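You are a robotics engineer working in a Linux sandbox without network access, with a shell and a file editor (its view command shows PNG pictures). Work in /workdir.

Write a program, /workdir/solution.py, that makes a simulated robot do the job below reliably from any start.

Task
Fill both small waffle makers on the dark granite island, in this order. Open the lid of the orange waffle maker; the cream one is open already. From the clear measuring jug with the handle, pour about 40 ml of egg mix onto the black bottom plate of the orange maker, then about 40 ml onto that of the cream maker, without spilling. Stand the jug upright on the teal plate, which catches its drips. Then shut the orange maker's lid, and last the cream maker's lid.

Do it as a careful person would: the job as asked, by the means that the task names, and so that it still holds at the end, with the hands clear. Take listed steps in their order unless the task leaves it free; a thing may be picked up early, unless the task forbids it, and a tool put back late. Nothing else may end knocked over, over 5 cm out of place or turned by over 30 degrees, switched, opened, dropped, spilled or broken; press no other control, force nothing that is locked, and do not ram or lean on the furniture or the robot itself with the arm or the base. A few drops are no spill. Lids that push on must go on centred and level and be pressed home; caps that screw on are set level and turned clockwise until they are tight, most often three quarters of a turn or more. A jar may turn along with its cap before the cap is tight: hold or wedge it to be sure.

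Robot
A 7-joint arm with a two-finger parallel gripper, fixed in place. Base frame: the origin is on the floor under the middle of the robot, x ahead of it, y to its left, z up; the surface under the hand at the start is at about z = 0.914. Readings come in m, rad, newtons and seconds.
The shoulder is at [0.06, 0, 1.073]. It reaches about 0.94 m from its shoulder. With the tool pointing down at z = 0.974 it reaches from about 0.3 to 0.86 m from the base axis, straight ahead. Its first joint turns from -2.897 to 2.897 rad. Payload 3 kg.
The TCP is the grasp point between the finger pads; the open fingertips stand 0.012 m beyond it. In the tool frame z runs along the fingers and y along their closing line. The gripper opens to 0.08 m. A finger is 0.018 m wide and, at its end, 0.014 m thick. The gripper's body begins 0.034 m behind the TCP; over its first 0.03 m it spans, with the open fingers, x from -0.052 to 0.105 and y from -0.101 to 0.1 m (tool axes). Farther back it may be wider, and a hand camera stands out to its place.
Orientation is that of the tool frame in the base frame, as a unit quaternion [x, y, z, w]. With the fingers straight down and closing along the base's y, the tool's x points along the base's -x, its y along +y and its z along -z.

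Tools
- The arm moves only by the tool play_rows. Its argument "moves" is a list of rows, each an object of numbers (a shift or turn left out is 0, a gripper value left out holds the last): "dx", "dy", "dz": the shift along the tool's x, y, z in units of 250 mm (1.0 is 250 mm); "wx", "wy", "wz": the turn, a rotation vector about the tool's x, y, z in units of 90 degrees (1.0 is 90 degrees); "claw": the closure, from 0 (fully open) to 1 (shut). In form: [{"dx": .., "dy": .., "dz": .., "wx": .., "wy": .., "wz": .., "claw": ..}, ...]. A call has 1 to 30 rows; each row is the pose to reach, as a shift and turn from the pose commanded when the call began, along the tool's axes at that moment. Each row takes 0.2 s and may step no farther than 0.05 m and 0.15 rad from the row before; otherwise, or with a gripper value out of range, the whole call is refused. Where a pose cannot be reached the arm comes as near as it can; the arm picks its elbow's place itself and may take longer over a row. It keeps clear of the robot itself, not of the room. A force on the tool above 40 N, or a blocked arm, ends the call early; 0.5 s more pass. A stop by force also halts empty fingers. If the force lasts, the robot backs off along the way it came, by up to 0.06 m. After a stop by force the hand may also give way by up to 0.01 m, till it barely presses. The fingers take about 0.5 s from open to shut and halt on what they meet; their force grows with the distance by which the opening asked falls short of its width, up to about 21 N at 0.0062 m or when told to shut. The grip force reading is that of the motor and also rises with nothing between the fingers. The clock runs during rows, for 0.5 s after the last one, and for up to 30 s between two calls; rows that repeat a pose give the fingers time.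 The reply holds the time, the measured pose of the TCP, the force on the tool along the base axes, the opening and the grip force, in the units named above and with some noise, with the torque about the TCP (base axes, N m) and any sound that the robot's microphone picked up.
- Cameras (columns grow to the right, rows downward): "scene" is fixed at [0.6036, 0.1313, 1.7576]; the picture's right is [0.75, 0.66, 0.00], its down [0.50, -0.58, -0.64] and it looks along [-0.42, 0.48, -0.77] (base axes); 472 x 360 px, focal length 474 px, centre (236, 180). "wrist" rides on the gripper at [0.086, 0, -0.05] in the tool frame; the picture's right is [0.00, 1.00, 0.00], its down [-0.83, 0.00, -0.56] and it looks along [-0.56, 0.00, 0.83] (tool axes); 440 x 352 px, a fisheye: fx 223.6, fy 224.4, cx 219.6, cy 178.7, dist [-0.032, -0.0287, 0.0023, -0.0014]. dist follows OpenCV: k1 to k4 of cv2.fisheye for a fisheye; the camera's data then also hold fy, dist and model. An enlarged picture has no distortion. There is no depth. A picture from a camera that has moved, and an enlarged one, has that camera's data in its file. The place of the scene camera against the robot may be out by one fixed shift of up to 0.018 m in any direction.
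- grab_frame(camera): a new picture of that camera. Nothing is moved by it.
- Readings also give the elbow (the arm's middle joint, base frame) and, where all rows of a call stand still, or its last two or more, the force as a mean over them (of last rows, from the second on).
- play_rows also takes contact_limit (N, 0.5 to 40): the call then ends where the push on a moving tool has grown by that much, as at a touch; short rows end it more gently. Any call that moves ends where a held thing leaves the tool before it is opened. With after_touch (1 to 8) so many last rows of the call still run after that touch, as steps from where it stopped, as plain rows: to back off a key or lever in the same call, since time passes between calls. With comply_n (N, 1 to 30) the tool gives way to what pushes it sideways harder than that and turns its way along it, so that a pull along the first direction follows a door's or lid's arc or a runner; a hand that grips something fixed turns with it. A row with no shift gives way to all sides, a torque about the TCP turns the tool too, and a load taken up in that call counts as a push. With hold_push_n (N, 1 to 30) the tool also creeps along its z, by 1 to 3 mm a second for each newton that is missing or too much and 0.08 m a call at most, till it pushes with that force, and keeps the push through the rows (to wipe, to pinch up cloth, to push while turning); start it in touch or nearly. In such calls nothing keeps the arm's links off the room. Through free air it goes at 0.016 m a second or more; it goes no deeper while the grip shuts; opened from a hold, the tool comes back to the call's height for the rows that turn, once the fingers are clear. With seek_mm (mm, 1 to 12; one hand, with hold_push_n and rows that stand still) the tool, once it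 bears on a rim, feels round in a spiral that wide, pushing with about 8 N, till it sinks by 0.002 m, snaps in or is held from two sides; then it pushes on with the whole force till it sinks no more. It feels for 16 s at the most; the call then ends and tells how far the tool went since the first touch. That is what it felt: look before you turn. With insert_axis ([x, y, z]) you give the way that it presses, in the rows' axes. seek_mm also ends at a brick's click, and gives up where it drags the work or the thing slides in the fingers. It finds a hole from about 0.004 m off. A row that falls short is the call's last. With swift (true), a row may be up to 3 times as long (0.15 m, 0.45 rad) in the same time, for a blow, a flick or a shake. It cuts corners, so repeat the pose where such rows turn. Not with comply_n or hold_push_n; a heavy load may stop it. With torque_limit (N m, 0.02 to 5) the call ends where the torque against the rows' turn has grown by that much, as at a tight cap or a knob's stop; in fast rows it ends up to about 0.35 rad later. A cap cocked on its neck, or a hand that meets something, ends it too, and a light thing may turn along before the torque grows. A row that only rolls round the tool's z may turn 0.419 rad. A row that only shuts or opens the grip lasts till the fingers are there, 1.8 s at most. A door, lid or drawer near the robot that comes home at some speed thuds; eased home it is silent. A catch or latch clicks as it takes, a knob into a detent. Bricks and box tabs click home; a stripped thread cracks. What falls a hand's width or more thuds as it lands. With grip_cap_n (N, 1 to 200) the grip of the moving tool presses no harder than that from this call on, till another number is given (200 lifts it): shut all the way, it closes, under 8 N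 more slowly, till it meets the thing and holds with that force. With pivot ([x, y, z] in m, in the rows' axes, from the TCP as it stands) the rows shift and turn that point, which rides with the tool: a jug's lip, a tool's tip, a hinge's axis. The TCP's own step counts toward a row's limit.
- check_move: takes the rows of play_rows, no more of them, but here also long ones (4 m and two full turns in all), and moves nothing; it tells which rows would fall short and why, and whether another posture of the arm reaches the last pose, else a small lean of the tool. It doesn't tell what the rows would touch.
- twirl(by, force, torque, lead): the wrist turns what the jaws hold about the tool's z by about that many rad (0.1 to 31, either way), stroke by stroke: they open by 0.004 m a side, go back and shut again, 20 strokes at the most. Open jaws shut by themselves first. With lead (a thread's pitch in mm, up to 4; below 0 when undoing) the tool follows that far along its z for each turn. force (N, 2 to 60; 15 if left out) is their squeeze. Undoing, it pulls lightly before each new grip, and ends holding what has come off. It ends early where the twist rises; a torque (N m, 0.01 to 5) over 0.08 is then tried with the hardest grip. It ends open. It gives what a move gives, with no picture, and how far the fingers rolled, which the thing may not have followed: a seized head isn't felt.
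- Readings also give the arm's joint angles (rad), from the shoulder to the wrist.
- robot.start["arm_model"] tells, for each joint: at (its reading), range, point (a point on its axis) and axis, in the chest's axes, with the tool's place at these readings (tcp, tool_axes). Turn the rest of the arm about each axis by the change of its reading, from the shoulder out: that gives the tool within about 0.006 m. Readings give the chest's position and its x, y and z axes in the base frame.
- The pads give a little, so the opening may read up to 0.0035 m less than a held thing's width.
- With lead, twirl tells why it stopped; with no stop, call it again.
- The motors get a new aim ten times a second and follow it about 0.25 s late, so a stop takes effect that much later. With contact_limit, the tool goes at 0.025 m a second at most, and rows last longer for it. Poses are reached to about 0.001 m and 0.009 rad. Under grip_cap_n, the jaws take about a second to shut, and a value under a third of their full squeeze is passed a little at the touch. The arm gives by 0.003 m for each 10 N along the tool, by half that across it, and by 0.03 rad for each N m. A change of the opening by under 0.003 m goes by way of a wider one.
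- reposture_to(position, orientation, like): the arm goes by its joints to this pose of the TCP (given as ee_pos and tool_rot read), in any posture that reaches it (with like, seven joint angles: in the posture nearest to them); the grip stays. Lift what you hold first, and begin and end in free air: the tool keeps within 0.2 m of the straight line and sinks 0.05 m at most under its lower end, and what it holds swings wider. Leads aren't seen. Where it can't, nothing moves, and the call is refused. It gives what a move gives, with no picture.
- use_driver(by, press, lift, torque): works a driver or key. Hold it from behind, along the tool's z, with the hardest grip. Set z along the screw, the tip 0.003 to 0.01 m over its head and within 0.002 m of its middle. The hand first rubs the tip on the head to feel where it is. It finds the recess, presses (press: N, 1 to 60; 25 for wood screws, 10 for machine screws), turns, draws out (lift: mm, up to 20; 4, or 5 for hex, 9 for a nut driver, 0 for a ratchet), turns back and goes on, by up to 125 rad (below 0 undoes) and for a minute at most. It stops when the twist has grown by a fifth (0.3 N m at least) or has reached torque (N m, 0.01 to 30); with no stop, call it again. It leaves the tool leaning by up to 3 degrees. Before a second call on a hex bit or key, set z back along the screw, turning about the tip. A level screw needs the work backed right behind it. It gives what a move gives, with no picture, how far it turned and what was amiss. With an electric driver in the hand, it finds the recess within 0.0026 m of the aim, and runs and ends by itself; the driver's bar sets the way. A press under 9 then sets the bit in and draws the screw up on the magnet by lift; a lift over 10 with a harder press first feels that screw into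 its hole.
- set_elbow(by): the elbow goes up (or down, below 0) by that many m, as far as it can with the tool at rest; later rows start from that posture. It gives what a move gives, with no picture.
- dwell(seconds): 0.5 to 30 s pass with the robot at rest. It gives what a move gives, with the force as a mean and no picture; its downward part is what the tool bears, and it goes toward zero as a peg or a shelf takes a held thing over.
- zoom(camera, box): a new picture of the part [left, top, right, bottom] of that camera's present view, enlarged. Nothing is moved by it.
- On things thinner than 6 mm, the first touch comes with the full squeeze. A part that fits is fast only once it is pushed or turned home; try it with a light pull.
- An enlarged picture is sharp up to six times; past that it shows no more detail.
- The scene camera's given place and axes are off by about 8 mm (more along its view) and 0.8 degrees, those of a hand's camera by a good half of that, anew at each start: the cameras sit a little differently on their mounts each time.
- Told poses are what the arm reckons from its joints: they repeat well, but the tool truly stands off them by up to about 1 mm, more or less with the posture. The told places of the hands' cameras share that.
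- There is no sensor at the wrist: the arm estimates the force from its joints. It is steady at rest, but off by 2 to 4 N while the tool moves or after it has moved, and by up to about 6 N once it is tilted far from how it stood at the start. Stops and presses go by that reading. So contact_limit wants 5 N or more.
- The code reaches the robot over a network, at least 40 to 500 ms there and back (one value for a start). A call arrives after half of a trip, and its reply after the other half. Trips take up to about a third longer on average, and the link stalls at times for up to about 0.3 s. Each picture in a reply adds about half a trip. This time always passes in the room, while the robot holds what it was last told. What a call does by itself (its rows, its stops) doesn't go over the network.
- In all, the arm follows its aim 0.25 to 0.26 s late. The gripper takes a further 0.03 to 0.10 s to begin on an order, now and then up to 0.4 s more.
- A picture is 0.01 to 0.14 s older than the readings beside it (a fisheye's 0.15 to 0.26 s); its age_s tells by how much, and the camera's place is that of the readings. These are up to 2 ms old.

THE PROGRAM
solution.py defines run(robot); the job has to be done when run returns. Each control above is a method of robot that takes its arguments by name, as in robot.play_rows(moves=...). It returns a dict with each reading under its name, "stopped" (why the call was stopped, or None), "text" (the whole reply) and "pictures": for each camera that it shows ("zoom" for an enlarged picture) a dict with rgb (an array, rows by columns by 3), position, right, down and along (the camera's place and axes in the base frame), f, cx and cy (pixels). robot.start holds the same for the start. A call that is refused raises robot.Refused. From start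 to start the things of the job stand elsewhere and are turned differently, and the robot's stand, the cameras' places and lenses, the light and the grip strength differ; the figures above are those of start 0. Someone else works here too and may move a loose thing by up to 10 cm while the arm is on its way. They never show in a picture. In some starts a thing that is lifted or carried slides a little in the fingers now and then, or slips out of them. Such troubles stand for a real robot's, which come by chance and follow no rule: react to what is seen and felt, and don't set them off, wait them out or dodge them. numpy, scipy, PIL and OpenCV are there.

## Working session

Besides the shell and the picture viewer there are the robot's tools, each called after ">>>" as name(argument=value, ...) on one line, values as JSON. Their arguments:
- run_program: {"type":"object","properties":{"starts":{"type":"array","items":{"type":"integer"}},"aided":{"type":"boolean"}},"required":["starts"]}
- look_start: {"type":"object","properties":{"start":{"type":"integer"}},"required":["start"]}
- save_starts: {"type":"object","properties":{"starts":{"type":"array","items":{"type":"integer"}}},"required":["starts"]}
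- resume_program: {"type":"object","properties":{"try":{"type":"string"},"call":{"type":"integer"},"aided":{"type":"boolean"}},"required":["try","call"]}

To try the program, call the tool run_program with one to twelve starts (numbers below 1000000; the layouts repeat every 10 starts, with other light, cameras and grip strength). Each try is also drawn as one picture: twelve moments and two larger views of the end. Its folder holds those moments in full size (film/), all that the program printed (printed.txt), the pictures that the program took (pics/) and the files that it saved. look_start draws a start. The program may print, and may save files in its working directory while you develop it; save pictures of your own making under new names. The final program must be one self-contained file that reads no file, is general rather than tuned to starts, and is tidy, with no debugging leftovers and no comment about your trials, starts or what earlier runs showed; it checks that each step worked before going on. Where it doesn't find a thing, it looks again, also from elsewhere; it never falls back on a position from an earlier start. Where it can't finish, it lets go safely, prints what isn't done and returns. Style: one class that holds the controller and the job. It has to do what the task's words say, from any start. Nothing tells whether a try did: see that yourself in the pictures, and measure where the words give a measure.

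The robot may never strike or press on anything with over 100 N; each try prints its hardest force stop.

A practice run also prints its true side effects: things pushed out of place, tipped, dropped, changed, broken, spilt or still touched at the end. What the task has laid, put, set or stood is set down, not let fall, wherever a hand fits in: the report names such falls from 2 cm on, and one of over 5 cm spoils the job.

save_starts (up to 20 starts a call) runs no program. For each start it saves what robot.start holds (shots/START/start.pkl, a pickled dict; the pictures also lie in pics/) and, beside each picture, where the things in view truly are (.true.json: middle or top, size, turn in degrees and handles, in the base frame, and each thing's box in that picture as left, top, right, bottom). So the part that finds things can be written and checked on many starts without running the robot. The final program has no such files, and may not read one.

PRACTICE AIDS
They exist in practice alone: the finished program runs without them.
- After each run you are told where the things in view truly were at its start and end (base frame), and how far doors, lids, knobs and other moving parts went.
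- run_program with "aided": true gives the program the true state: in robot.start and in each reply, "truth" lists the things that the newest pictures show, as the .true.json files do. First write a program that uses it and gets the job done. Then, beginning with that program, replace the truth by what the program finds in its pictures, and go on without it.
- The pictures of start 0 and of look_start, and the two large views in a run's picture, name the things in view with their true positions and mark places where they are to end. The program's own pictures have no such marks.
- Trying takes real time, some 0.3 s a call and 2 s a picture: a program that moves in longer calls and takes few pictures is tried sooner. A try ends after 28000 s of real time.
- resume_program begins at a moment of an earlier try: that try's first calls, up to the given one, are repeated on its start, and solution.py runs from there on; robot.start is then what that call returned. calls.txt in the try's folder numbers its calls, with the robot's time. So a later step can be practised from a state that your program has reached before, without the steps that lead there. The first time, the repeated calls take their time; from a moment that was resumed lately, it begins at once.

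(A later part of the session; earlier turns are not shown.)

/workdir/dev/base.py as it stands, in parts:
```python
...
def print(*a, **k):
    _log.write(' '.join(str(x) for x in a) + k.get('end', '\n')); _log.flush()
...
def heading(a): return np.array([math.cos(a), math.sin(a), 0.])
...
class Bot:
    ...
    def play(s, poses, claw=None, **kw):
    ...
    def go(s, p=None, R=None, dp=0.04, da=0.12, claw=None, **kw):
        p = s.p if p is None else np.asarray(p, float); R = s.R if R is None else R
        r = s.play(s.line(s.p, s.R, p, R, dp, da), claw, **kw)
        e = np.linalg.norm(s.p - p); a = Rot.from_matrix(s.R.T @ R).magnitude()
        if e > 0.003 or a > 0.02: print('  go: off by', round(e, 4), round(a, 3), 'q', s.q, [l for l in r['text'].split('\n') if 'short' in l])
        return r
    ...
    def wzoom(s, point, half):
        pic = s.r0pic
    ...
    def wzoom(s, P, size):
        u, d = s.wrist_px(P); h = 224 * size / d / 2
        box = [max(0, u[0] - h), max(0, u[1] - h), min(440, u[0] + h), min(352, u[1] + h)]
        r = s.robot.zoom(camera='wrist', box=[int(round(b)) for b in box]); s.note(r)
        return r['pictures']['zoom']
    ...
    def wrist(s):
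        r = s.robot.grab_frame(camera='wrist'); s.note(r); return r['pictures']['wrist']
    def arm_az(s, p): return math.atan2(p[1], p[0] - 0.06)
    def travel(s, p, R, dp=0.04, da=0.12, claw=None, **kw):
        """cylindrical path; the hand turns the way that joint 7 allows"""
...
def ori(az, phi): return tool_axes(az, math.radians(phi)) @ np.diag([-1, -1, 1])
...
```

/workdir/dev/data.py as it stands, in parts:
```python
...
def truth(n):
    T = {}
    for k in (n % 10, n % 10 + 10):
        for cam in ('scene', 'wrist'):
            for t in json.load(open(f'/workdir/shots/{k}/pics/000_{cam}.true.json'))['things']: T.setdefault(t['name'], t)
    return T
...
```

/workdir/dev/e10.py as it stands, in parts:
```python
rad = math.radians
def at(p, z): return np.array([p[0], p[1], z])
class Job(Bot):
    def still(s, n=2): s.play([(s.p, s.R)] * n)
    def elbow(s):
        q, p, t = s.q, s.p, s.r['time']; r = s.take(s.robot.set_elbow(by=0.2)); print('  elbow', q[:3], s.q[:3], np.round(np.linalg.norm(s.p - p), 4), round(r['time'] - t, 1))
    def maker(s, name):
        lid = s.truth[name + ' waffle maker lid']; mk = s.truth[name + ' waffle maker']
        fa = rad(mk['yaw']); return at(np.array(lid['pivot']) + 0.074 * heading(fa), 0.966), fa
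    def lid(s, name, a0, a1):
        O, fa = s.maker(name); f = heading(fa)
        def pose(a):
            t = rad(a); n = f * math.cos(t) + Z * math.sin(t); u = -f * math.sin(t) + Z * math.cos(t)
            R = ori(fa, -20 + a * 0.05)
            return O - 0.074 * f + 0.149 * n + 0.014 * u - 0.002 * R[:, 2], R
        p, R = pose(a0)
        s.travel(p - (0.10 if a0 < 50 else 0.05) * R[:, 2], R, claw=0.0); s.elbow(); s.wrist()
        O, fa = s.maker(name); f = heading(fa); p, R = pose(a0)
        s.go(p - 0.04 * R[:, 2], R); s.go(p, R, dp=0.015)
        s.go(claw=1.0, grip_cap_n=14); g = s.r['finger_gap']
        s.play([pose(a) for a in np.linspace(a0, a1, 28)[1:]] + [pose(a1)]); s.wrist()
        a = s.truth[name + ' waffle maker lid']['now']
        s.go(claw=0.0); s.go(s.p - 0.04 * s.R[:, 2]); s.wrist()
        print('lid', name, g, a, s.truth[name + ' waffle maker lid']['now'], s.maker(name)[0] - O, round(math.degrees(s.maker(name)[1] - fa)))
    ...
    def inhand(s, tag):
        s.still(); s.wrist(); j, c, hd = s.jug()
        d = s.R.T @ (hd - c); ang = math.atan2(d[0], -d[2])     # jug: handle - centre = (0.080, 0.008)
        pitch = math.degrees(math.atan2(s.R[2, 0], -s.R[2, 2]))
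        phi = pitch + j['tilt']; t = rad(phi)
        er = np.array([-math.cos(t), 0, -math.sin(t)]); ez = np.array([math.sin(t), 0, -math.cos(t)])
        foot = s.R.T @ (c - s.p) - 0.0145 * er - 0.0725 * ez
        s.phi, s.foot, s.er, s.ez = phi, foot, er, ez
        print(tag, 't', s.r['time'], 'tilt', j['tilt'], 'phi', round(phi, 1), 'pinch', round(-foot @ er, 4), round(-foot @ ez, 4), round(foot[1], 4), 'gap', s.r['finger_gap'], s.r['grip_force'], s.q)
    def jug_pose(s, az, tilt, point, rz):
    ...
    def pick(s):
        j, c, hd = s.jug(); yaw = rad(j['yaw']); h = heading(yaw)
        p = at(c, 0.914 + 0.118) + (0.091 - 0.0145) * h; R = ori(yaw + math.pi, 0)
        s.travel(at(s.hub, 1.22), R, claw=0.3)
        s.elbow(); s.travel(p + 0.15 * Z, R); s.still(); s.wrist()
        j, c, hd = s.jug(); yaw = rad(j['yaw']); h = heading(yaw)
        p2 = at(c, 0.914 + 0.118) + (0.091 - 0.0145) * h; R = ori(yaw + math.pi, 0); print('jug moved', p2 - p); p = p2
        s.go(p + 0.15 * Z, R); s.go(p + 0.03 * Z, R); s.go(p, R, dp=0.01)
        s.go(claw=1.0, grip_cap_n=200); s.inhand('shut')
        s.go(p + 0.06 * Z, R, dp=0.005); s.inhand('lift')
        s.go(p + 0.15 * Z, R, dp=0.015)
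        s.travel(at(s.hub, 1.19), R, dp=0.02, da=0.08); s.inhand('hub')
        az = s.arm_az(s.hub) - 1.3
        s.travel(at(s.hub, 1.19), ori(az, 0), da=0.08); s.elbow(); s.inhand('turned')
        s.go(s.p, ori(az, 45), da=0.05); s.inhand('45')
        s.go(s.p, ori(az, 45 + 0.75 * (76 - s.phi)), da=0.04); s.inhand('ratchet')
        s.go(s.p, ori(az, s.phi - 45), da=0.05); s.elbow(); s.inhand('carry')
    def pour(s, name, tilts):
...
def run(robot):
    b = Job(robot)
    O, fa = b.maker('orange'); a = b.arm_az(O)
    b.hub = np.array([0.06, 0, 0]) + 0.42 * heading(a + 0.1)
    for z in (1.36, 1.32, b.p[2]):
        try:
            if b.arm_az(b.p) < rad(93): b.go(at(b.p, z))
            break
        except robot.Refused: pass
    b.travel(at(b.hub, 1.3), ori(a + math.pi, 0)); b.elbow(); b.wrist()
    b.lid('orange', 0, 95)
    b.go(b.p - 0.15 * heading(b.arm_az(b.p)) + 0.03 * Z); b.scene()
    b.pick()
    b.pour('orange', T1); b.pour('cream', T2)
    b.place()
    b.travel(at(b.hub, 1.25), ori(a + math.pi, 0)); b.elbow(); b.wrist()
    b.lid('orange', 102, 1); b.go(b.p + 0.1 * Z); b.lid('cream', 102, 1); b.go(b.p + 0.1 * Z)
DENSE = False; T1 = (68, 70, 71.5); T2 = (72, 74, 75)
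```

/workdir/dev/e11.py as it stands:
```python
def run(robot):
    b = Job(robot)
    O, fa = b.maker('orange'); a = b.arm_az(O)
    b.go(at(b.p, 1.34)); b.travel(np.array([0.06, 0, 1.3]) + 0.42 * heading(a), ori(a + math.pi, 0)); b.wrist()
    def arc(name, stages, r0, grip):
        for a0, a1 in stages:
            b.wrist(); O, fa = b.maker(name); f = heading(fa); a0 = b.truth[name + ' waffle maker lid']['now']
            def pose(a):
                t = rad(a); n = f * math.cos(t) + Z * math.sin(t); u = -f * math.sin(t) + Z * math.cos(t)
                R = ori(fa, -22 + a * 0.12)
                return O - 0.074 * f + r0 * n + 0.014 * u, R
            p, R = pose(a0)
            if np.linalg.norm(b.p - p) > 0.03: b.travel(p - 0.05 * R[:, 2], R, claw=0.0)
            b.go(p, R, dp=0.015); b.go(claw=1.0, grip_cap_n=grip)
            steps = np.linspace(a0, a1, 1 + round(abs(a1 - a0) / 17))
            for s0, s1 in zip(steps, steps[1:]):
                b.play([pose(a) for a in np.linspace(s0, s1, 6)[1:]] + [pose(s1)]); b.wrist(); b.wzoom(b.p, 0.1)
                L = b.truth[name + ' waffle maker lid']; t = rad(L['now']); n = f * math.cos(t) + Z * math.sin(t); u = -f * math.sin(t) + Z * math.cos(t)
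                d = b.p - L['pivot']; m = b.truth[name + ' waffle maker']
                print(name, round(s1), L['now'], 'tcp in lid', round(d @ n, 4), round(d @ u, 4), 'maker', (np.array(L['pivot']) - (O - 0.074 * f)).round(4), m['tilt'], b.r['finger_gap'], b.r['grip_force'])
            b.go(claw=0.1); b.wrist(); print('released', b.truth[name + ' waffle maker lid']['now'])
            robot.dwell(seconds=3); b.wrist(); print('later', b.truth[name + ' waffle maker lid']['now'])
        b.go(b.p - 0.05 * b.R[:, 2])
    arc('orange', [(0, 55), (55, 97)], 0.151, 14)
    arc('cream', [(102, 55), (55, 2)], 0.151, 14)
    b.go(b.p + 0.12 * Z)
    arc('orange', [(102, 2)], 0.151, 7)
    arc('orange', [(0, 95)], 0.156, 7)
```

View /workdir/tmp/a.png

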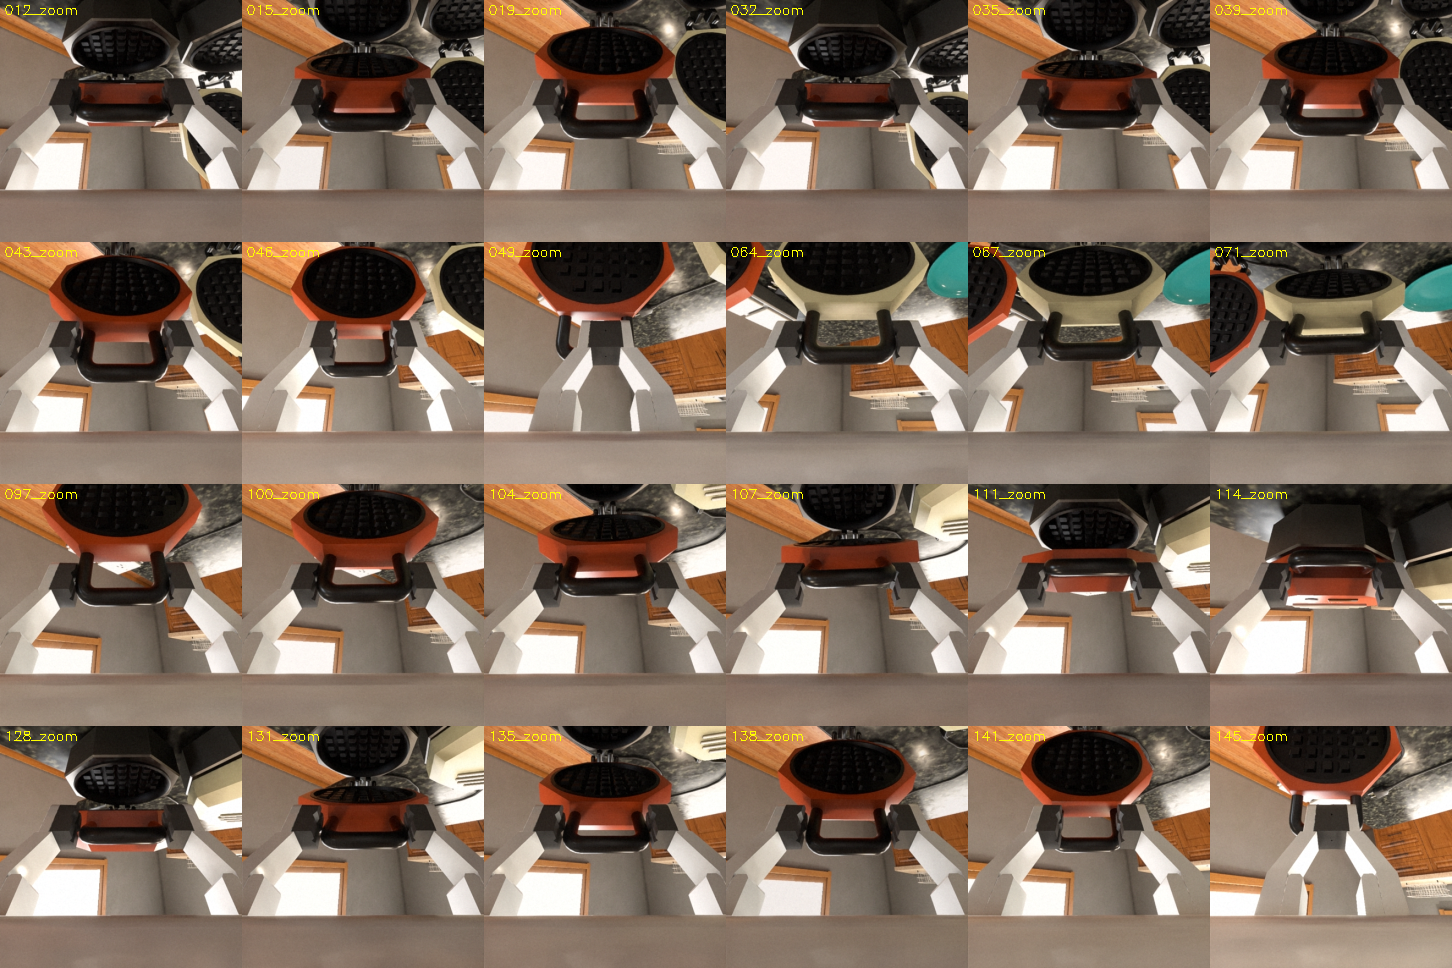

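```bash
cd /workdir
python3 - <<'EOF'
s=open('dev/e11.py').read()
s=s.replace("""                R = ori(fa, -22 + a * 0.12)
                return O - 0.074 * f + r0 * n + 0.014 * u, R""","""                R = ori(fa, -30 + a * 0.18)
                return O - 0.074 * f + r0 * n + 0.014 * u - R @ np.array(piv), R""")
s=s.replace("def arc(name, stages, r0, grip):","def arc(name, stages, r0, grip, piv):")
s=s.replace("d = b.p - L['pivot']","d = b.p + b.R @ np.array(piv) - L['pivot']").replace("; b.wzoom(b.p, 0.1)","")
s=s[:s.index("    arc('orange', [(0, 55)")]+"""    arc('orange', [(0, 99)], 0.143, 12, [-0.003, 0, 0.010])
    arc('cream', [(102, 2)], 0.143, 12, [-0.003, 0, 0.010])
    b.go(b.p + 0.12 * Z)
    arc('orange', [(102, 2)], 0.143, 12, [-0.001, 0, 0.008])
    arc('orange', [(0, 99)], 0.143, 12, [-0.001, 0, 0.008])
"""
open('dev/e11.py','w').write(s)
EOF
cat dev/base.py dev/e10.py dev/e11.py > solution.py
```

```text
(no output)
```

>>> run_program(starts=[7], aided=true)

```text
start 7: the program ran to its end; ended at 114 s after 88 calls; force stops 0; side effects: none; picture: runs/018_start7/film.png
truly, at the start (base frame, m): orange waffle maker lid middle [0.627, 0.027, 0.981], turned to -0.0 degrees (shut 0.0, open 102.0); measuring jug middle [0.322, 0.244, 0.986], turned 135.0 degrees; orange waffle maker middle [0.639, 0.029, 0.942], turned -171.0 degrees; cream waffle maker middle [0.612, 0.159, 0.943], turned -165.0 degrees; side plate middle [0.724, 0.46, 0.924], turned 132.0 degrees; cream waffle maker lid middle [0.702, 0.183, 1.035], turned to 102.0 degrees (shut 0.0, open 102.0)
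truly, at the end (base frame, m): orange waffle maker lid middle [0.735, 0.046, 1.035], turned to 102.0 degrees (shut 0.0, open 102.0); measuring jug middle [0.322, 0.244, 0.986], turned 135.0 degrees; orange waffle maker middle [0.643, 0.03, 0.943], turned -170.0 degrees; cream waffle maker middle [0.61, 0.159, 0.942], turned -161.0 degrees; side plate middle [0.724, 0.46, 0.924], turned 132.0 degrees; cream waffle maker lid middle [0.599, 0.155, 0.981], turned to -0.0 degrees (shut 0.0, open 102.0); orange waffle maker cord middle [0.822, 0.14, 0.919]; orange waffle maker plug middle [0.904, 0.084, 0.924], turned 155.0 degrees; cream waffle maker cord middle [0.814, 0.264, 0.919]; white pinch bowl middle [0.548, 0.269, 0.935], turned 135.0 degrees; green pinch bowl middle [0.477, 0.195, 0.935], turned 135.0 degrees; cream waffle maker plug middle [0.983, 0.183, 0.924], turned -135.0 degrees
truly, parts that move: orange waffle maker lid turns from 0 (shut) to 102 (open) degrees: -0 at the start, -0 to 102 on the way, 102 at the end; cream waffle maker lid turns from 0 (shut) to 102 (open) degrees: 102 at the start, -0 to 102 on the way, -0 at the end
```

```bash
cd /workdir && cat runs/018_start7/log.txt | cut -c1-200
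```

```text
orange 16 16.3 tcp in lid 0.1433 0.0148 maker [0. 0. 0.] 1 0.0496 7.6
orange 33 32.3 tcp in lid 0.1441 0.0162 maker [ 0.001 -0.001 -0.001] 1 0.0496 8.2
orange 50 48.2 tcp in lid 0.1437 0.0168 maker [ 0.001 -0.001 -0.001] 1 0.0496 7.8
orange 66 65.5 tcp in lid 0.1439 0.0159 maker [ 0.    -0.001 -0.001] 1 0.0496 7.8
orange 82 80.6 tcp in lid 0.1434 0.0185 maker [ 0.001 -0.001 -0.001] 2 0.0496 8.1
orange 99 97.9 tcp in lid 0.1432 0.0161 maker [0.001 0.    0.   ] 2 0.0496 7.9
released 102.0
later 102.0
cream 85 85.1 tcp in lid 0.1424 0.014 maker [0.    0.001 0.   ] 0 0.0496 11.1
cream 69 68.9 tcp in lid 0.143 0.014 maker [-0.001  0.002  0.   ] 0 0.0496 11.8
cream 52 52.6 tcp in lid 0.1429 0.0134 maker [-0.002  0.004  0.   ] 0 0.0496 12.3
cream 35 35.7 tcp in lid 0.1429 0.0131 maker [-0.002  0.006  0.001] 1 0.0496 12.2
cream 19 17.7 tcp in lid 0.1431 0.0139 maker [-0.002  0.009  0.002] 3 0.0496 13.2
cream 2 0.1 tcp in lid 0.1428 0.0161 maker [-0.002  0.011  0.002] 5 0.0496 12.3
released -0.0
later -0.0
orange 85 85.5 tcp in lid 0.1433 0.013 maker [0.    0.001 0.   ] 0 0.0496 11.2
orange 69 68.6 tcp in lid 0.1432 0.0129 maker [0.001 0.002 0.   ] 0 0.0496 10.6
orange 52 51.7 tcp in lid 0.1431 0.0127 maker [0.001 0.004 0.001] 1 0.0496 10.9
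orange 35 34.9 tcp in lid 0.1437 0.0137 maker [0.001 0.007 0.001] 2 0.0496 10.9
orange 19 17.6 tcp in lid 0.1439 0.013 maker [0.001 0.009 0.003] 4 0.0496 11.2
orange 2 0.7 tcp in lid 0.1435 0.0138 maker [0.    0.01  0.004] 7 0.0496 11.2
released -0.0
later -0.0
orange 16 15.9 tcp in lid 0.1435 0.0148 maker [0.001 0.    0.   ] 0 0.0496 9.6
orange 33 33.1 tcp in lid 0.144 0.0129 maker [ 0.001 -0.001  0.   ] 0 0.0496 9.0
orange 50 50.2 tcp in lid 0.1439 0.0126 maker [ 0.001 -0.001  0.   ] 0 0.0496 9.7
orange 66 66.2 tcp in lid 0.1434 0.0131 maker [ 0.001 -0.001  0.   ] 0 0.0496 9.0
orange 82 81.9 tcp in lid 0.1434 0.0133 maker [ 0.002 -0.001  0.   ] 1 0.0496 9.0
orange 99 98.1 tcp in lid 0.1423 0.0147 maker [0.002 0.    0.   ] 2 0.0496 8.9
released 102.0
later 102.0
```

```bash
cd /workdir && cat > dev/e11.py <<'EOF'
def run(robot):
    b = Job(robot)
    O, fa = b.maker('orange'); a = b.arm_az(O)
    b.go(at(b.p, 1.34)); b.travel(np.array([0.06, 0, 1.3]) + 0.42 * heading(a), ori(a + math.pi, 0)); b.wrist()
    def arc(name, a1, grip, piv=(-0.002, 0, 0.009), r0=0.143, parts=2):
        b.wrist(); O, fa = b.maker(name); f = heading(fa); a0 = b.truth[name + ' waffle maker lid']['now']
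        def pose(a):
            t = rad(a); n = f * math.cos(t) + Z * math.sin(t); u = -f * math.sin(t) + Z * math.cos(t)
            R = ori(fa, -30 + a * 0.18)
            return O - 0.074 * f + r0 * n + 0.014 * u - R @ np.array(piv), R
        p, R = pose(a0)
        b.travel(p - 0.04 * R[:, 2], R, claw=0.0)
        b.go(p, R, dp=0.015); b.go(claw=1.0, grip_cap_n=grip); b.still(3)
        steps = np.linspace(a0, a1, 1 + parts)
        for s0, s1 in zip(steps, steps[1:]):
            b.play([pose(a) for a in np.linspace(s0, s1, 1 + 24 // parts)[1:]] + [pose(s1)]); b.wrist()
            L = b.truth[name + ' waffle maker lid']; t = rad(L['now']); n = f * math.cos(t) + Z * math.sin(t); u = -f * math.sin(t) + Z * math.cos(t)
            d = b.p + b.R @ np.array(piv) - L['pivot']; m = b.truth[name + ' waffle maker']
            p, R = pose(s1)
            print(name, grip, round(s1), L['now'], 'in lid', round(d @ n, 4), round(d @ u, 4), 'maker', (np.array(L['pivot']) - (O - 0.074 * f)).round(4), 'tilt', m['tilt'], 'yaw', m['yaw'] - round(math.degrees(fa)), b.r['finger_gap'], b.r['grip_force'], (b.p - p).round(4), Rot.from_matrix(R.T @ b.R).as_rotvec().round(3))
        b.go(claw=0.1); b.go(b.p - 0.04 * b.R[:, 2])
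    for g in (3, 5, 8):
        arc('orange', 97, g); arc('orange', 3, g)
    b.go(b.p + 0.17 * Z)
    for g in (2, 4, 6):
        arc('cream', 3, g); arc('cream', 97, g)
EOF
cat dev/base.py dev/e10.py dev/e11.py > solution.py
```

```text
(no output)
```

>>> run_program(starts=[7], aided=true)

```text
start 7: the program ran to its end; ended at 214 s after 136 calls; force stops 0; side effects: none; picture: runs/019_start7/film.png
truly, at the start (base frame, m): orange waffle maker lid middle [0.627, 0.027, 0.981], turned to -0.0 degrees (shut 0.0, open 102.0); measuring jug middle [0.322, 0.244, 0.986], turned 135.0 degrees; orange waffle maker middle [0.639, 0.029, 0.942], turned -171.0 degrees; cream waffle maker middle [0.612, 0.159, 0.943], turned -165.0 degrees; side plate middle [0.724, 0.46, 0.924], turned 132.0 degrees; cream waffle maker lid middle [0.702, 0.183, 1.035], turned to 102.0 degrees (shut 0.0, open 102.0)
truly, at the end (base frame, m): orange waffle maker lid middle [0.628, 0.028, 0.981], turned to -0.0 degrees (shut 0.0, open 102.0); measuring jug middle [0.322, 0.244, 0.986], turned 135.0 degrees; orange waffle maker middle [0.639, 0.03, 0.942], turned -170.0 degrees; cream waffle maker middle [0.61, 0.162, 0.943], turned -167.0 degrees; side plate middle [0.724, 0.46, 0.924], turned 132.0 degrees; cream waffle maker lid middle [0.702, 0.183, 1.035], turned to 102.0 degrees (shut 0.0, open 102.0); orange waffle maker cord middle [0.821, 0.139, 0.919]; white pinch bowl middle [0.548, 0.269, 0.935], turned 135.0 degrees; cream waffle maker cord middle [0.815, 0.26, 0.919]; green pinch bowl middle [0.477, 0.195, 0.935], turned 135.0 degrees; orange waffle maker plug middle [0.904, 0.084, 0.924], turned 155.0 degrees; cream waffle maker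 plug middle [0.983, 0.183, 0.924], turned -135.0 degrees; square white bowl middle [0.435, 0.392, 0.945], turned 143.0 degrees; fork middle [0.564, 0.508, 0.925], turned -137.0 degrees
truly, parts that move: orange waffle maker lid turns from 0 (shut) to 102 (open) degrees: -0 at the start, -0 to 102 on the way, -0 at the end; cream waffle maker lid turns from 0 (shut) to 102 (open) degrees: 102 at the start, -0 to 102 on the way, 102 at the end
```

```bash
cd /workdir && cat runs/019_start7/log.txt | cut -c1-200
```

```text
orange 3 48 49.8 in lid 0.1427 0.0115 maker [-0.001 -0.001  0.   ] tilt 0 yaw -1.0 0.0496 4.1 [-0.0002 -0.0002  0.0001] [-0.005 -0.002  0.001]
orange 3 97 99.2 in lid 0.1424 0.01 maker [-0.001  0.     0.   ] tilt 0 yaw 0.0 0.0496 4.8 [ 0.0003  0.0003 -0.0013] [ 0.001 -0.    -0.002]
orange 3 52 52.3 in lid 0.1433 0.013 maker [0.001 0.003 0.   ] tilt 1 yaw 3.0 0.0496 5.7 [-0.      0.0005 -0.0006] [0.    0.004 0.004]
orange 3 3 1.9 in lid 0.1422 0.0173 maker [ 0.     0.    -0.001] tilt 1 yaw 0.0 0.0496 4.5 [ 0.0005 -0.0001 -0.0005] [-0.002 -0.008 -0.   ]
orange 5 48 49.9 in lid 0.1425 0.0113 maker [-0.001  0.     0.   ] tilt 0 yaw 0.0 0.0496 4.7 [ 0.0002 -0.0003 -0.0001] [-0.003 -0.004 -0.001]
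orange 5 97 98.8 in lid 0.1434 0.0095 maker [0. 0. 0.] tilt 0 yaw 0.0 0.0496 4.5 [ 0.     -0.0001  0.    ] [ 0.002 -0.     0.006]
orange 5 52 53.0 in lid 0.1431 0.0133 maker [-0.001  0.001  0.   ] tilt 0 yaw 0.0 0.0496 5.0 [-0.0003 -0.      0.0003] [-0.002 -0.001  0.003]
orange 5 3 2.5 in lid 0.1422 0.0148 maker [-0.001  0.001  0.   ] tilt 0 yaw 0.0 0.0496 4.7 [-0.0002 -0.0003 -0.0005] [-0.    -0.001 -0.   ]
orange 8 48 49.3 in lid 0.1427 0.0129 maker [-0.001 -0.002  0.   ] tilt 0 yaw -1.0 0.0496 11.3 [-0.0004  0.0004  0.0002] [-0.003 -0.006 -0.001]
orange 8 97 98.2 in lid 0.1422 0.0122 maker [-0.001 -0.001  0.001] tilt 1 yaw -2.0 0.0496 11.2 [-0.0001  0.0001 -0.0002] [ 0.001  0.002 -0.002]
orange 8 52 52.5 in lid 0.1439 0.0128 maker [0.001 0.003 0.   ] tilt 1 yaw 3.0 0.0496 9.5 [-0.0001  0.0002  0.    ] [-0.     0.004  0.   ]
orange 8 3 2.2 in lid 0.1436 0.0142 maker [0.    0.007 0.002] tilt 4 yaw 3.0 0.0496 9.6 [-0.0001  0.0003  0.0003] [ 0.002 -0.    -0.003]
cream 2 52 52.6 in lid 0.1436 0.0134 maker [0.    0.003 0.   ] tilt 0 yaw 2.0 0.05 4.7 [ 0.0002 -0.      0.0003] [ 0.001  0.004 -0.007]
cream 2 3 2.5 in lid 0.1424 0.0156 maker [-0.001  0.     0.   ] tilt 0 yaw -1.0 0.0496 4.4 [-0.0007  0.001   0.0003] [0.003 0.    0.004]
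cream 2 48 49.9 in lid 0.1426 0.0108 maker [ 0.    -0.001  0.   ] tilt 0 yaw -1.0 0.0496 3.7 [ 0.0004  0.0002 -0.0003] [-0.004  0.006 -0.004]
cream 2 97 99.9 in lid 0.1432 0.0082 maker [-0.001  0.     0.001] tilt 1 yaw -1.0 0.0496 4.2 [0.0002 0.0006 0.0004] [-0.001 -0.005  0.   ]
cream 4 52 52.6 in lid 0.144 0.0121 maker [0.001 0.004 0.   ] tilt 1 yaw 3.0 0.05 5.6 [-0.      0.0005 -0.0002] [ 0.001  0.004 -0.   ]
cream 4 3 2.1 in lid 0.1433 0.0162 maker [0.    0.001 0.   ] tilt 1 yaw 0.0 0.0496 5.2 [-0.0005  0.0008 -0.    ] [-0.002 -0.002  0.008]
cream 4 48 48.8 in lid 0.1438 0.0131 maker [0. 0. 0.] tilt 0 yaw -1.0 0.0496 5.2 [-0.0006 -0.0002  0.0005] [ 0.001 -0.004 -0.001]
cream 4 97 97.0 in lid 0.1431 0.0137 maker [0. 0. 0.] tilt 1 yaw -1.0 0.0496 5.1 [-0.0001 -0.001   0.0001] [ 0.003 -0.003 -0.   ]
cream 6 52 52.4 in lid 0.1435 0.0135 maker [0.    0.003 0.   ] tilt 0 yaw 2.0 0.05 4.9 [-0.0003  0.0006  0.    ] [0.008 0.007 0.001]
cream 6 3 2.8 in lid 0.1424 0.015 maker [-0.001  0.001  0.   ] tilt 0 yaw 0.0 0.0496 4.5 [-0.0003  0.0003  0.0005] [-0.003 -0.001  0.004]
cream 6 48 48.9 in lid 0.1433 0.0133 maker [0. 0. 0.] tilt 0 yaw -1.0 0.0496 3.9 [ 0.0001 -0.0001  0.0004] [0.003 0.001 0.004]
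cream 6 97 97.9 in lid 0.1428 0.0119 maker [0. 0. 0.] tilt 0 yaw 0.0 0.0496 4.0 [ 0.0001 -0.0002 -0.0004] [-0.002 -0.001 -0.007]
```

```bash
cd /workdir
python3 - <<'EOF'
s=open('dev/e10.py').read()
s=s.replace("R = ori(fa, -20 + a * 0.05)","R = ori(fa, -30 + a * 0.18)")
s=s.replace("return O - 0.074 * f + 0.149 * n + 0.014 * u - 0.002 * R[:, 2], R","return O - 0.074 * f + 0.143 * n + 0.014 * u - R @ np.array([-0.002, 0, 0.009]), R")
s=s.replace("s.go(claw=1.0, grip_cap_n=14); g","s.go(claw=1.0, grip_cap_n=5); s.still(2); g")
s=s.replace("s.go(claw=1.0, grip_cap_n=200); s.inhand('shut')","s.go(claw=1.0, grip_cap_n=20); s.inhand('shut')")
s=s.replace("s.go(s.p, ori(az, s.phi - 45), da=0.05);","s.go(s.p, ori(az, s.phi - 45), da=0.05, grip_cap_n=200);")
s=s.replace("b.lid('orange', 0, 95)","b.lid('orange', 0, 97)").replace("102, 1)","102, 3)")
s=s.replace("        print(tag, 't'","        if tag in ('ratchet', 'carry', 'near'): s.robot.zoom(camera='wrist', box=[110, 30, 330, 250])\n        print(tag, 't'")
s=s.replace("s.r['grip_force'], s.q)","s.r['grip_force'], s.q.round(1))")
s=s.replace("q[:3], s.q[:3], np.round(np.linalg.norm(s.p - p), 4), round(r['time'] - t, 1))","q[:3], s.q[:3]) if abs(q[0] - s.q[0]) > 0.1 else 0")
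s=s.replace("b.go(b.p + 0.1 * Z); b.lid('cream'","b.go(b.p + 0.17 * Z); b.lid('cream'")
s=s.replace("        O, fa = s.maker(name); f = heading(fa); p, R = pose(a0)\n","        O1, fa = s.maker(name); print('  maker moved', O1 - O); O = O1; f = heading(fa); p, R = pose(a0)\n")
s=s.replace("def run(robot):\n","def run(robot):\n    try: run1(robot)\n    except Exception as e: print('EXC', repr(e))\ndef run1(robot):\n")
open('dev/e10.py','w').write(s)
EOF
cat dev/base.py dev/e10.py > solution.py
```

```text
(no output)
```

>>> run_program(starts=[1,2,3,4,5,7,8,9], aided=true)

```text
start 1: the program ran to its end; ended at 187 s after 133 calls; force stops 0; side effects: none; picture: runs/020_start1/film.png
truly, at the start (base frame, m): orange waffle maker lid middle [0.698, 0.027, 0.981], turned to -0.0 degrees (shut 0.0, open 102.0); measuring jug middle [0.393, 0.244, 0.986], turned 135.0 degrees; orange waffle maker middle [0.71, 0.029, 0.942], turned -171.0 degrees; cream waffle maker middle [0.683, 0.159, 0.943], turned -165.0 degrees; side plate middle [0.769, 0.436, 0.924], turned 50.0 degrees; cream waffle maker lid middle [0.773, 0.183, 1.035], turned to 102.0 degrees (shut 0.0, open 102.0); green pinch bowl middle [0.548, 0.195, 0.935], turned 135.0 degrees
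truly, at the end (base frame, m): orange waffle maker lid middle [0.697, 0.027, 0.981], turned to -0.0 degrees (shut 0.0, open 102.0); measuring jug middle [0.752, 0.424, 0.993], turned -148.0 degrees; orange waffle maker middle [0.709, 0.029, 0.942], turned -170.0 degrees; cream waffle maker middle [0.682, 0.158, 0.942], turned -165.0 degrees; side plate middle [0.769, 0.436, 0.924], turned 50.0 degrees; cream waffle maker lid middle [0.671, 0.155, 0.981], turned to -0.0 degrees (shut 0.0, open 102.0); green pinch bowl middle [0.548, 0.195, 0.935], turned 135.0 degrees; white pinch bowl middle [0.619, 0.269, 0.935], turned 135.0 degrees; square white bowl middle [0.506, 0.392, 0.945], turned 143.0 degrees; orange waffle maker cord middle [0.891, 0.138, 0.919]; cream waffle maker cord middle [0.885, 0.261, 0.919]; fork middle [0.635, 0.508, 0.925], turned -137.0 degrees; orange waffle maker plug middle [0.975, 0.084, 0.924], turned 155.0 degrees; blender cup middle [0.297, 0.47, 1.195], turned 139.0 degrees
truly, parts that move: orange waffle maker lid turns from 0 (shut) to 102 (open) degrees: -0 at the start, -0 to 102 on the way, -0 at the end; cream waffle maker lid turns from 0 (shut) to 102 (open) degrees: 102 at the start, -0 to 102 on the way, -0 at the end; pulse key slides from 0 (shut) to 2 (open) mm: -0 at the start, -0 to -0 on the way, -0 at the end; blend key slides from 0 (shut) to 2 (open) mm: -0 at the start, -0 to -0 on the way, -0 at the end; power key slides from 0 (shut) to 2 (open) mm: -0 at the start, -0 to -0 on the way, -0 at the end

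start 2: the program ran to its end; ended at 207 s after 132 calls; force stops 0; side effects: none; picture: runs/020_start2/film.png
truly, at the start (base frame, m): orange waffle maker lid middle [0.424, 0.463, 0.981], turned to -0.0 degrees (shut 0.0, open 102.0); measuring jug middle [0.055, 0.4, 0.986], turned 180.0 degrees; orange waffle maker middle [0.431, 0.472, 0.942], turned -126.0 degrees; cream waffle maker middle [0.32, 0.545, 0.943], turned -120.0 degrees; side plate middle [0.195, 0.84, 0.924], turned 96.0 degrees; cream waffle maker lid middle [0.367, 0.626, 1.035], turned to 102.0 degrees (shut 0.0, open 102.0); blender cup middle [-0.172, 0.492, 1.195], turned -176.0 degrees; blender lid middle [-0.172, 0.492, 1.107], turned -176.0 degrees; pulse key middle [-0.129, 0.382, 1.016], slid to -0.0 (shut 0.0, open 0.002); blend key middle [-0.165, 0.38, 1.016], slid to -0.0 (shut 0.0, open 0.002); blender base middle [-0.175, 0.471, 1.02], turned -176.0 degrees; power key middle [-0.201, 0.377, 1.016], slid to -0.0 (shut 0.0, open 0.002); square white bowl middle [0.03, 0.585, 0.945], turned -172.0 degrees; green pinch bowl middle [0.2, 0.475, 0.935], turned -180.0 degrees; white pinch bowl middle [0.197, 0.578, 0.935], turned 180.0 degrees; fork middle [0.04, 0.758, 0.925], turned -92.0 degrees
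truly, at the end (base frame, m): orange waffle maker lid middle [0.424, 0.463, 0.981], turned to -0.0 degrees (shut 0.0, open 102.0); measuring jug middle [0.192, 0.823, 0.993], turned -99.0 degrees; orange waffle maker middle [0.431, 0.472, 0.942], turned -126.0 degrees; cream waffle maker middle [0.32, 0.545, 0.942], turned -120.0 degrees; side plate middle [0.195, 0.84, 0.924], turned 96.0 degrees; cream waffle maker lid middle [0.314, 0.534, 0.981], turned to -0.0 degrees (shut 0.0, open 102.0); green pinch bowl middle [0.2, 0.475, 0.935], turned -180.0 degrees; white pinch bowl middle [0.197, 0.578, 0.935], turned 180.0 degrees; square white bowl middle [0.03, 0.585, 0.945], turned -172.0 degrees; orange waffle maker cord middle [0.483, 0.678, 0.919]; cream waffle maker cord middle [0.392, 0.76, 0.919]; fork middle [0.04, 0.758, 0.925], turned -92.0 degrees; blender lid middle [-0.172, 0.492, 1.107], turned -176.0 degrees; orange waffle maker plug middle [0.58, 0.699, 0.924], turned -160.0 degrees; blender cup middle [-0.172, 0.492, 1.195], turned -176.0 degrees
truly, parts that move: orange waffle maker lid turns from 0 (shut) to 102 (open) degrees: -0 at the start, -0 to 102 on the way, -0 at the end; cream waffle maker lid turns from 0 (shut) to 102 (open) degrees: 102 at the start, -0 to 102 on the way, -0 at the end; pulse key slides from 0 (shut) to 2 (open) mm: -0 at the start, -0 to -0 on the way, -0 at the end; blend key slides from 0 (shut) to 2 (open) mm: -0 at the start, -0 to -0 on the way, -0 at the end; power key slides from 0 (shut) to 2 (open) mm: -0 at the start, -0 to -0 on the way, -0 at the end

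start 3: the program ran to its end; ended at 210 s after 133 calls; force stops 0; side effects: none; picture: runs/020_start3/film.png
truly, at the start (base frame, m): orange waffle maker lid middle [0.424, 0.513, 0.981], turned to -0.0 degrees (shut 0.0, open 102.0); measuring jug middle [0.055, 0.45, 0.986], turned 180.0 degrees; orange waffle maker middle [0.431, 0.522, 0.942], turned -126.0 degrees; cream waffle maker middle [0.32, 0.595, 0.943], turned -120.0 degrees; side plate middle [0.215, 0.858, 0.924], turned -178.0 degrees; cream waffle maker lid middle [0.367, 0.676, 1.035], turned to 102.0 degrees (shut 0.0, open 102.0)
truly, at the end (base frame, m): orange waffle maker lid middle [0.423, 0.512, 0.981], turned to -0.0 degrees (shut 0.0, open 102.0); measuring jug middle [0.212, 0.843, 0.993], turned -100.0 degrees; orange waffle maker middle [0.43, 0.522, 0.942], turned -127.0 degrees; cream waffle maker middle [0.32, 0.593, 0.942], turned -120.0 degrees; side plate middle [0.215, 0.858, 0.924], turned -178.0 degrees; cream waffle maker lid middle [0.314, 0.583, 0.981], turned to -0.0 degrees (shut 0.0, open 102.0); green pinch bowl middle [0.2, 0.525, 0.935], turned -180.0 degrees; white pinch bowl middle [0.197, 0.628, 0.935], turned 180.0 degrees; square white bowl middle [0.03, 0.635, 0.945], turned -172.0 degrees; orange waffle maker cord middle [0.484, 0.726, 0.919]; cream waffle maker cord middle [0.392, 0.81, 0.919]; fork middle [0.04, 0.808, 0.925], turned -92.0 degrees; orange waffle maker plug middle [0.58, 0.749, 0.924], turned -160.0 degrees
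truly, parts that move: orange waffle maker lid turns from 0 (shut) to 102 (open) degrees: -0 at the start, -0 to 102 on the way, -0 at the end; cream waffle maker lid turns from 0 (shut) to 102 (open) degrees: 102 at the start, -0 to 102 on the way, -0 at the end; pulse key slides from 0 (shut) to 2 (open) mm: -0 at the start, -0 to -0 on the way, -0 at the end; blend key slides from 0 (shut) to 2 (open) mm: -0 at the start, -0 to -0 on the way, -0 at the end; power key slides from 0 (shut) to 2 (open) mm: -0 at the start, -0 to -0 on the way, -0 at the end

start 4: the program ran to its end; ended at 239 s after 133 calls; force stops 0; side effects: none; picture: runs/020_start4/film.png
truly, at the start (base frame, m): orange waffle maker lid middle [0.474, 0.413, 0.981], turned to -0.0 degrees (shut 0.0, open 102.0); measuring jug middle [0.081, 0.334, 0.986], turned 179.0 degrees; orange waffle maker middle [0.481, 0.422, 0.942], turned -126.0 degrees; cream waffle maker middle [0.37, 0.495, 0.943], turned -120.0 degrees; side plate middle [0.22, 0.695, 0.924], turned 180.0 degrees; cream waffle maker lid middle [0.417, 0.576, 1.035], turned to 102.0 degrees (shut 0.0, open 102.0); blender cup middle [-0.122, 0.442, 1.195], turned -176.0 degrees; green pinch bowl middle [0.25, 0.425, 0.935], turned -180.0 degrees; white pinch bowl middle [0.247, 0.528, 0.935], turned 180.0 degrees; blender lid middle [-0.122, 0.442, 1.107], turned -176.0 degrees
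truly, at the end (base frame, m): orange waffle maker lid middle [0.473, 0.413, 0.981], turned to -0.0 degrees (shut 0.0, open 102.0); measuring jug middle [0.216, 0.676, 0.993], turned -103.0 degrees; orange waffle maker middle [0.48, 0.422, 0.942], turned -127.0 degrees; cream waffle maker middle [0.37, 0.494, 0.942], turned -120.0 degrees; side plate middle [0.22, 0.695, 0.924], turned -180.0 degrees; cream waffle maker lid middle [0.364, 0.484, 0.981], turned to -0.0 degrees (shut 0.0, open 102.0); green pinch bowl middle [0.25, 0.425, 0.935], turned -180.0 degrees; white pinch bowl middle [0.247, 0.528, 0.935], turned 180.0 degrees; square white bowl middle [0.08, 0.535, 0.945], turned -172.0 degrees; orange waffle maker cord middle [0.533, 0.627, 0.919]; cream waffle maker cord middle [0.442, 0.71, 0.919]; pulse key middle [-0.079, 0.332, 1.016], slid to -0.0 (shut 0.0, open 0.002); fork middle [0.09, 0.708, 0.925], turned -92.0 degrees; orange waffle maker plug middle [0.63, 0.648, 0.924], turned -160.0 degrees; blender cup middle [-0.122, 0.442, 1.195], turned -176.0 degrees
truly, parts that move: orange waffle maker lid turns from 0 (shut) to 102 (open) degrees: -0 at the start, -0 to 102 on the way, -0 at the end; cream waffle maker lid turns from 0 (shut) to 102 (open) degrees: 102 at the start, -0 to 102 on the way, -0 at the end; pulse key slides from 0 (shut) to 2 (open) mm: -0 at the start, -0 to -0 on the way, -0 at the end; power key slides from 0 (shut) to 2 (open) mm: -0 at the start, -0 to -0 on the way, -0 at the end; blend key slides from 0 (shut) to 2 (open) mm: -0 at the start, -0 to -0 on the way, -0 at the end

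start 5: the program ran to its end; ended at 207 s after 133 calls; force stops 0; side effects: none; picture: runs/020_start5/film.png
truly, at the start (base frame, m): orange waffle maker lid middle [0.474, 0.413, 0.981], turned to -0.0 degrees (shut 0.0, open 102.0); measuring jug middle [0.09, 0.327, 0.986], turned 165.0 degrees; orange waffle maker middle [0.481, 0.422, 0.942], turned -126.0 degrees; cream waffle maker middle [0.37, 0.495, 0.943], turned -120.0 degrees; side plate middle [0.22, 0.695, 0.924], turned -180.0 degrees; cream waffle maker lid middle [0.417, 0.576, 1.035], turned to 102.0 degrees (shut 0.0, open 102.0)
truly, at the end (base frame, m): orange waffle maker lid middle [0.474, 0.413, 0.981], turned to -0.0 degrees (shut 0.0, open 102.0); measuring jug middle [0.215, 0.679, 0.993], turned -103.0 degrees; orange waffle maker middle [0.481, 0.423, 0.942], turned -127.0 degrees; cream waffle maker middle [0.37, 0.495, 0.942], turned -121.0 degrees; side plate middle [0.22, 0.695, 0.924], turned -180.0 degrees; cream waffle maker lid middle [0.364, 0.484, 0.981], turned to -0.0 degrees (shut 0.0, open 102.0); green pinch bowl middle [0.25, 0.425, 0.935], turned -180.0 degrees; white pinch bowl middle [0.247, 0.528, 0.935], turned 180.0 degrees; square white bowl middle [0.08, 0.535, 0.945], turned -172.0 degrees; orange waffle maker cord middle [0.534, 0.627, 0.919]; cream waffle maker cord middle [0.442, 0.71, 0.919]; fork middle [0.09, 0.708, 0.925], turned -92.0 degrees; orange waffle maker plug middle [0.63, 0.649, 0.924], turned -160.0 degrees; blender cup middle [-0.122, 0.442, 1.195], turned -176.0 degrees
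truly, parts that move: orange waffle maker lid turns from 0 (shut) to 102 (open) degrees: -0 at the start, -0 to 102 on the way, -0 at the end; cream waffle maker lid turns from 0 (shut) to 102 (open) degrees: 102 at the start, -0 to 102 on the way, -0 at the end; pulse key slides from 0 (shut) to 2 (open) mm: -0 at the start, -0 to -0 on the way, -0 at the end; blend key slides from 0 (shut) to 2 (open) mm: -0 at the start, -0 to -0 on the way, -0 at the end; power key slides from 0 (shut) to 2 (open) mm: -0 at the start, -0 to -0 on the way, -0 at the end

start 7: the program ran to its end; ended at 216 s after 133 calls; force stops 0; side effects: none; picture: runs/020_start7/film.png
truly, at the start (base frame, m): orange waffle maker lid middle [0.627, 0.027, 0.981], turned to -0.0 degrees (shut 0.0, open 102.0); measuring jug middle [0.322, 0.244, 0.986], turned 135.0 degrees; orange waffle maker middle [0.639, 0.029, 0.942], turned -171.0 degrees; cream waffle maker middle [0.612, 0.159, 0.943], turned -165.0 degrees; side plate middle [0.724, 0.46, 0.924], turned 132.0 degrees; cream waffle maker lid middle [0.702, 0.183, 1.035], turned to 102.0 degrees (shut 0.0, open 102.0)
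truly, at the end (base frame, m): orange waffle maker lid middle [0.624, 0.03, 0.981], turned to -0.0 degrees (shut 0.0, open 102.0); measuring jug middle [0.709, 0.45, 0.993], turned -145.0 degrees; orange waffle maker middle [0.636, 0.032, 0.942], turned -171.0 degrees; cream waffle maker middle [0.611, 0.16, 0.942], turned -165.0 degrees; side plate middle [0.724, 0.46, 0.924], turned 132.0 degrees; cream waffle maker lid middle [0.599, 0.156, 0.981], turned to -0.0 degrees (shut 0.0, open 102.0); green pinch bowl middle [0.477, 0.195, 0.935], turned 135.0 degrees; white pinch bowl middle [0.548, 0.269, 0.935], turned 135.0 degrees; square white bowl middle [0.435, 0.392, 0.945], turned 143.0 degrees; orange waffle maker cord middle [0.82, 0.139, 0.919]; cream waffle maker cord middle [0.815, 0.261, 0.919]; fork middle [0.564, 0.508, 0.925], turned -137.0 degrees; blender cup middle [0.226, 0.47, 1.195], turned 139.0 degrees; orange waffle maker plug middle [0.904, 0.084, 0.924], turned 155.0 degrees
truly, parts that move: orange waffle maker lid turns from 0 (shut) to 102 (open) degrees: -0 at the start, -0 to 102 on the way, -0 at the end; cream waffle maker lid turns from 0 (shut) to 102 (open) degrees: 102 at the start, -0 to 102 on the way, -0 at the end; pulse key slides from 0 (shut) to 2 (open) mm: -0 at the start, -0 to -0 on the way, -0 at the end; blend key slides from 0 (shut) to 2 (open) mm: -0 at the start, -0 to -0 on the way, -0 at the end; power key slides from 0 (shut) to 2 (open) mm: -0 at the start, -0 to -0 on the way, -0 at the end

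start 8: the program ran to its end; ended at 79 s after 59 calls; force stops 0; side effects: orange maker lid is still touched; picture: runs/020_start8/film.png
truly, at the start (base frame, m): orange waffle maker lid middle [0.425, 0.463, 0.981], turned to -0.0 degrees (shut 0.0, open 102.0); measuring jug middle [0.055, 0.38, 0.986], turned -5.0 degrees; orange waffle maker middle [0.431, 0.472, 0.942], turned -126.0 degrees; cream waffle maker middle [0.321, 0.545, 0.943], turned -120.0 degrees; side plate middle [0.17, 0.745, 0.924], turned 180.0 degrees; cream waffle maker lid middle [0.367, 0.626, 1.035], turned to 102.0 degrees (shut 0.0, open 102.0); blender cup middle [-0.172, 0.492, 1.195], turned -176.0 degrees; blender lid middle [-0.172, 0.492, 1.107], turned -176.0 degrees; pulse key middle [-0.129, 0.382, 1.016], slid to -0.0 (shut 0.0, open 0.002); blend key middle [-0.164, 0.38, 1.016], slid to -0.0 (shut 0.0, open 0.002); power key middle [-0.2, 0.377, 1.016], slid to -0.0 (shut 0.0, open 0.002); blender base middle [-0.175, 0.471, 1.02], turned -176.0 degrees; green pinch bowl middle [0.2, 0.475, 0.935], turned -180.0 degrees; square white bowl middle [0.03, 0.585, 0.945], turned -172.0 degrees
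truly, at the end (base frame, m): orange waffle maker lid middle [0.488, 0.551, 1.034], turned to 102.0 degrees (shut 0.0, open 102.0); measuring jug middle [0.083, 0.377, 0.986], turned -5.0 degrees; orange waffle maker middle [0.432, 0.474, 0.943], turned -126.0 degrees; cream waffle maker middle [0.321, 0.545, 0.943], turned -120.0 degrees; side plate middle [0.17, 0.745, 0.924], turned 180.0 degrees; cream waffle maker lid middle [0.367, 0.626, 1.035], turned to 102.0 degrees (shut 0.0, open 102.0); orange waffle maker cord middle [0.483, 0.678, 0.919]; orange waffle maker plug middle [0.58, 0.698, 0.924], turned -160.0 degrees; cream waffle maker cord middle [0.392, 0.76, 0.919]; cream waffle maker plug middle [0.566, 0.825, 0.924], turned -90.0 degrees; white pinch bowl middle [0.197, 0.578, 0.935], turned 180.0 degrees; green pinch bowl middle [0.2, 0.475, 0.935], turned -180.0 degrees
truly, parts that move: orange waffle maker lid turns from 0 (shut) to 102 (open) degrees: -0 at the start, -0 to 102 on the way, 102 at the end; cream waffle maker lid turns from 0 (shut) to 102 (open) degrees: 102 at the start, 102 to 102 on the way, 102 at the end; pulse key slides from 0 (shut) to 2 (open) mm: -0 at the start, -0 to -0 on the way, -0 at the end; blend key slides from 0 (shut) to 2 (open) mm: -0 at the start, -0 to -0 on the way, -0 at the end; power key slides from 0 (shut) to 2 (open) mm: -0 at the start, -0 to -0 on the way, -0 at the end

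start 9: the program ran to its end; ended at 204 s after 134 calls; force stops 0; side effects: none; picture: runs/020_start9/film.png
truly, at the start (base frame, m): orange waffle maker lid middle [0.474, 0.413, 0.981], turned to -0.0 degrees (shut 0.0, open 102.0); measuring jug middle [0.097, 0.361, 0.986], turned 0.0 degrees; orange waffle maker middle [0.481, 0.422, 0.942], turned -126.0 degrees; cream waffle maker middle [0.37, 0.495, 0.943], turned -120.0 degrees; side plate middle [0.22, 0.695, 0.924], turned -180.0 degrees; cream waffle maker lid middle [0.417, 0.576, 1.035], turned to 102.0 degrees (shut 0.0, open 102.0); green pinch bowl middle [0.25, 0.425, 0.935], turned -180.0 degrees
truly, at the end (base frame, m): orange waffle maker lid middle [0.474, 0.413, 0.981], turned to -0.0 degrees (shut 0.0, open 102.0); measuring jug middle [0.218, 0.679, 0.993], turned -103.0 degrees; orange waffle maker middle [0.481, 0.422, 0.942], turned -127.0 degrees; cream waffle maker middle [0.37, 0.494, 0.942], turned -120.0 degrees; side plate middle [0.22, 0.695, 0.924], turned -180.0 degrees; cream waffle maker lid middle [0.364, 0.483, 0.981], turned to -0.0 degrees (shut 0.0, open 102.0); green pinch bowl middle [0.25, 0.425, 0.935], turned -180.0 degrees; white pinch bowl middle [0.247, 0.528, 0.935], turned 180.0 degrees; square white bowl middle [0.08, 0.535, 0.945], turned -172.0 degrees; orange waffle maker cord middle [0.534, 0.627, 0.919]; cream waffle maker cord middle [0.442, 0.71, 0.919]; pulse key middle [-0.079, 0.332, 1.016], slid to -0.0 (shut 0.0, open 0.002); fork middle [0.09, 0.708, 0.925], turned -92.0 degrees; orange waffle maker plug middle [0.63, 0.649, 0.924], turned -160.0 degrees; blender cup middle [-0.122, 0.442, 1.195], turned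 -176.0 degrees
truly, parts that move: orange waffle maker lid turns from 0 (shut) to 102 (open) degrees: -0 at the start, -0 to 102 on the way, -0 at the end; cream waffle maker lid turns from 0 (shut) to 102 (open) degrees: 102 at the start, -0 to 102 on the way, -0 at the end; pulse key slides from 0 (shut) to 2 (open) mm: -0 at the start, -0 to -0 on the way, -0 at the end
```

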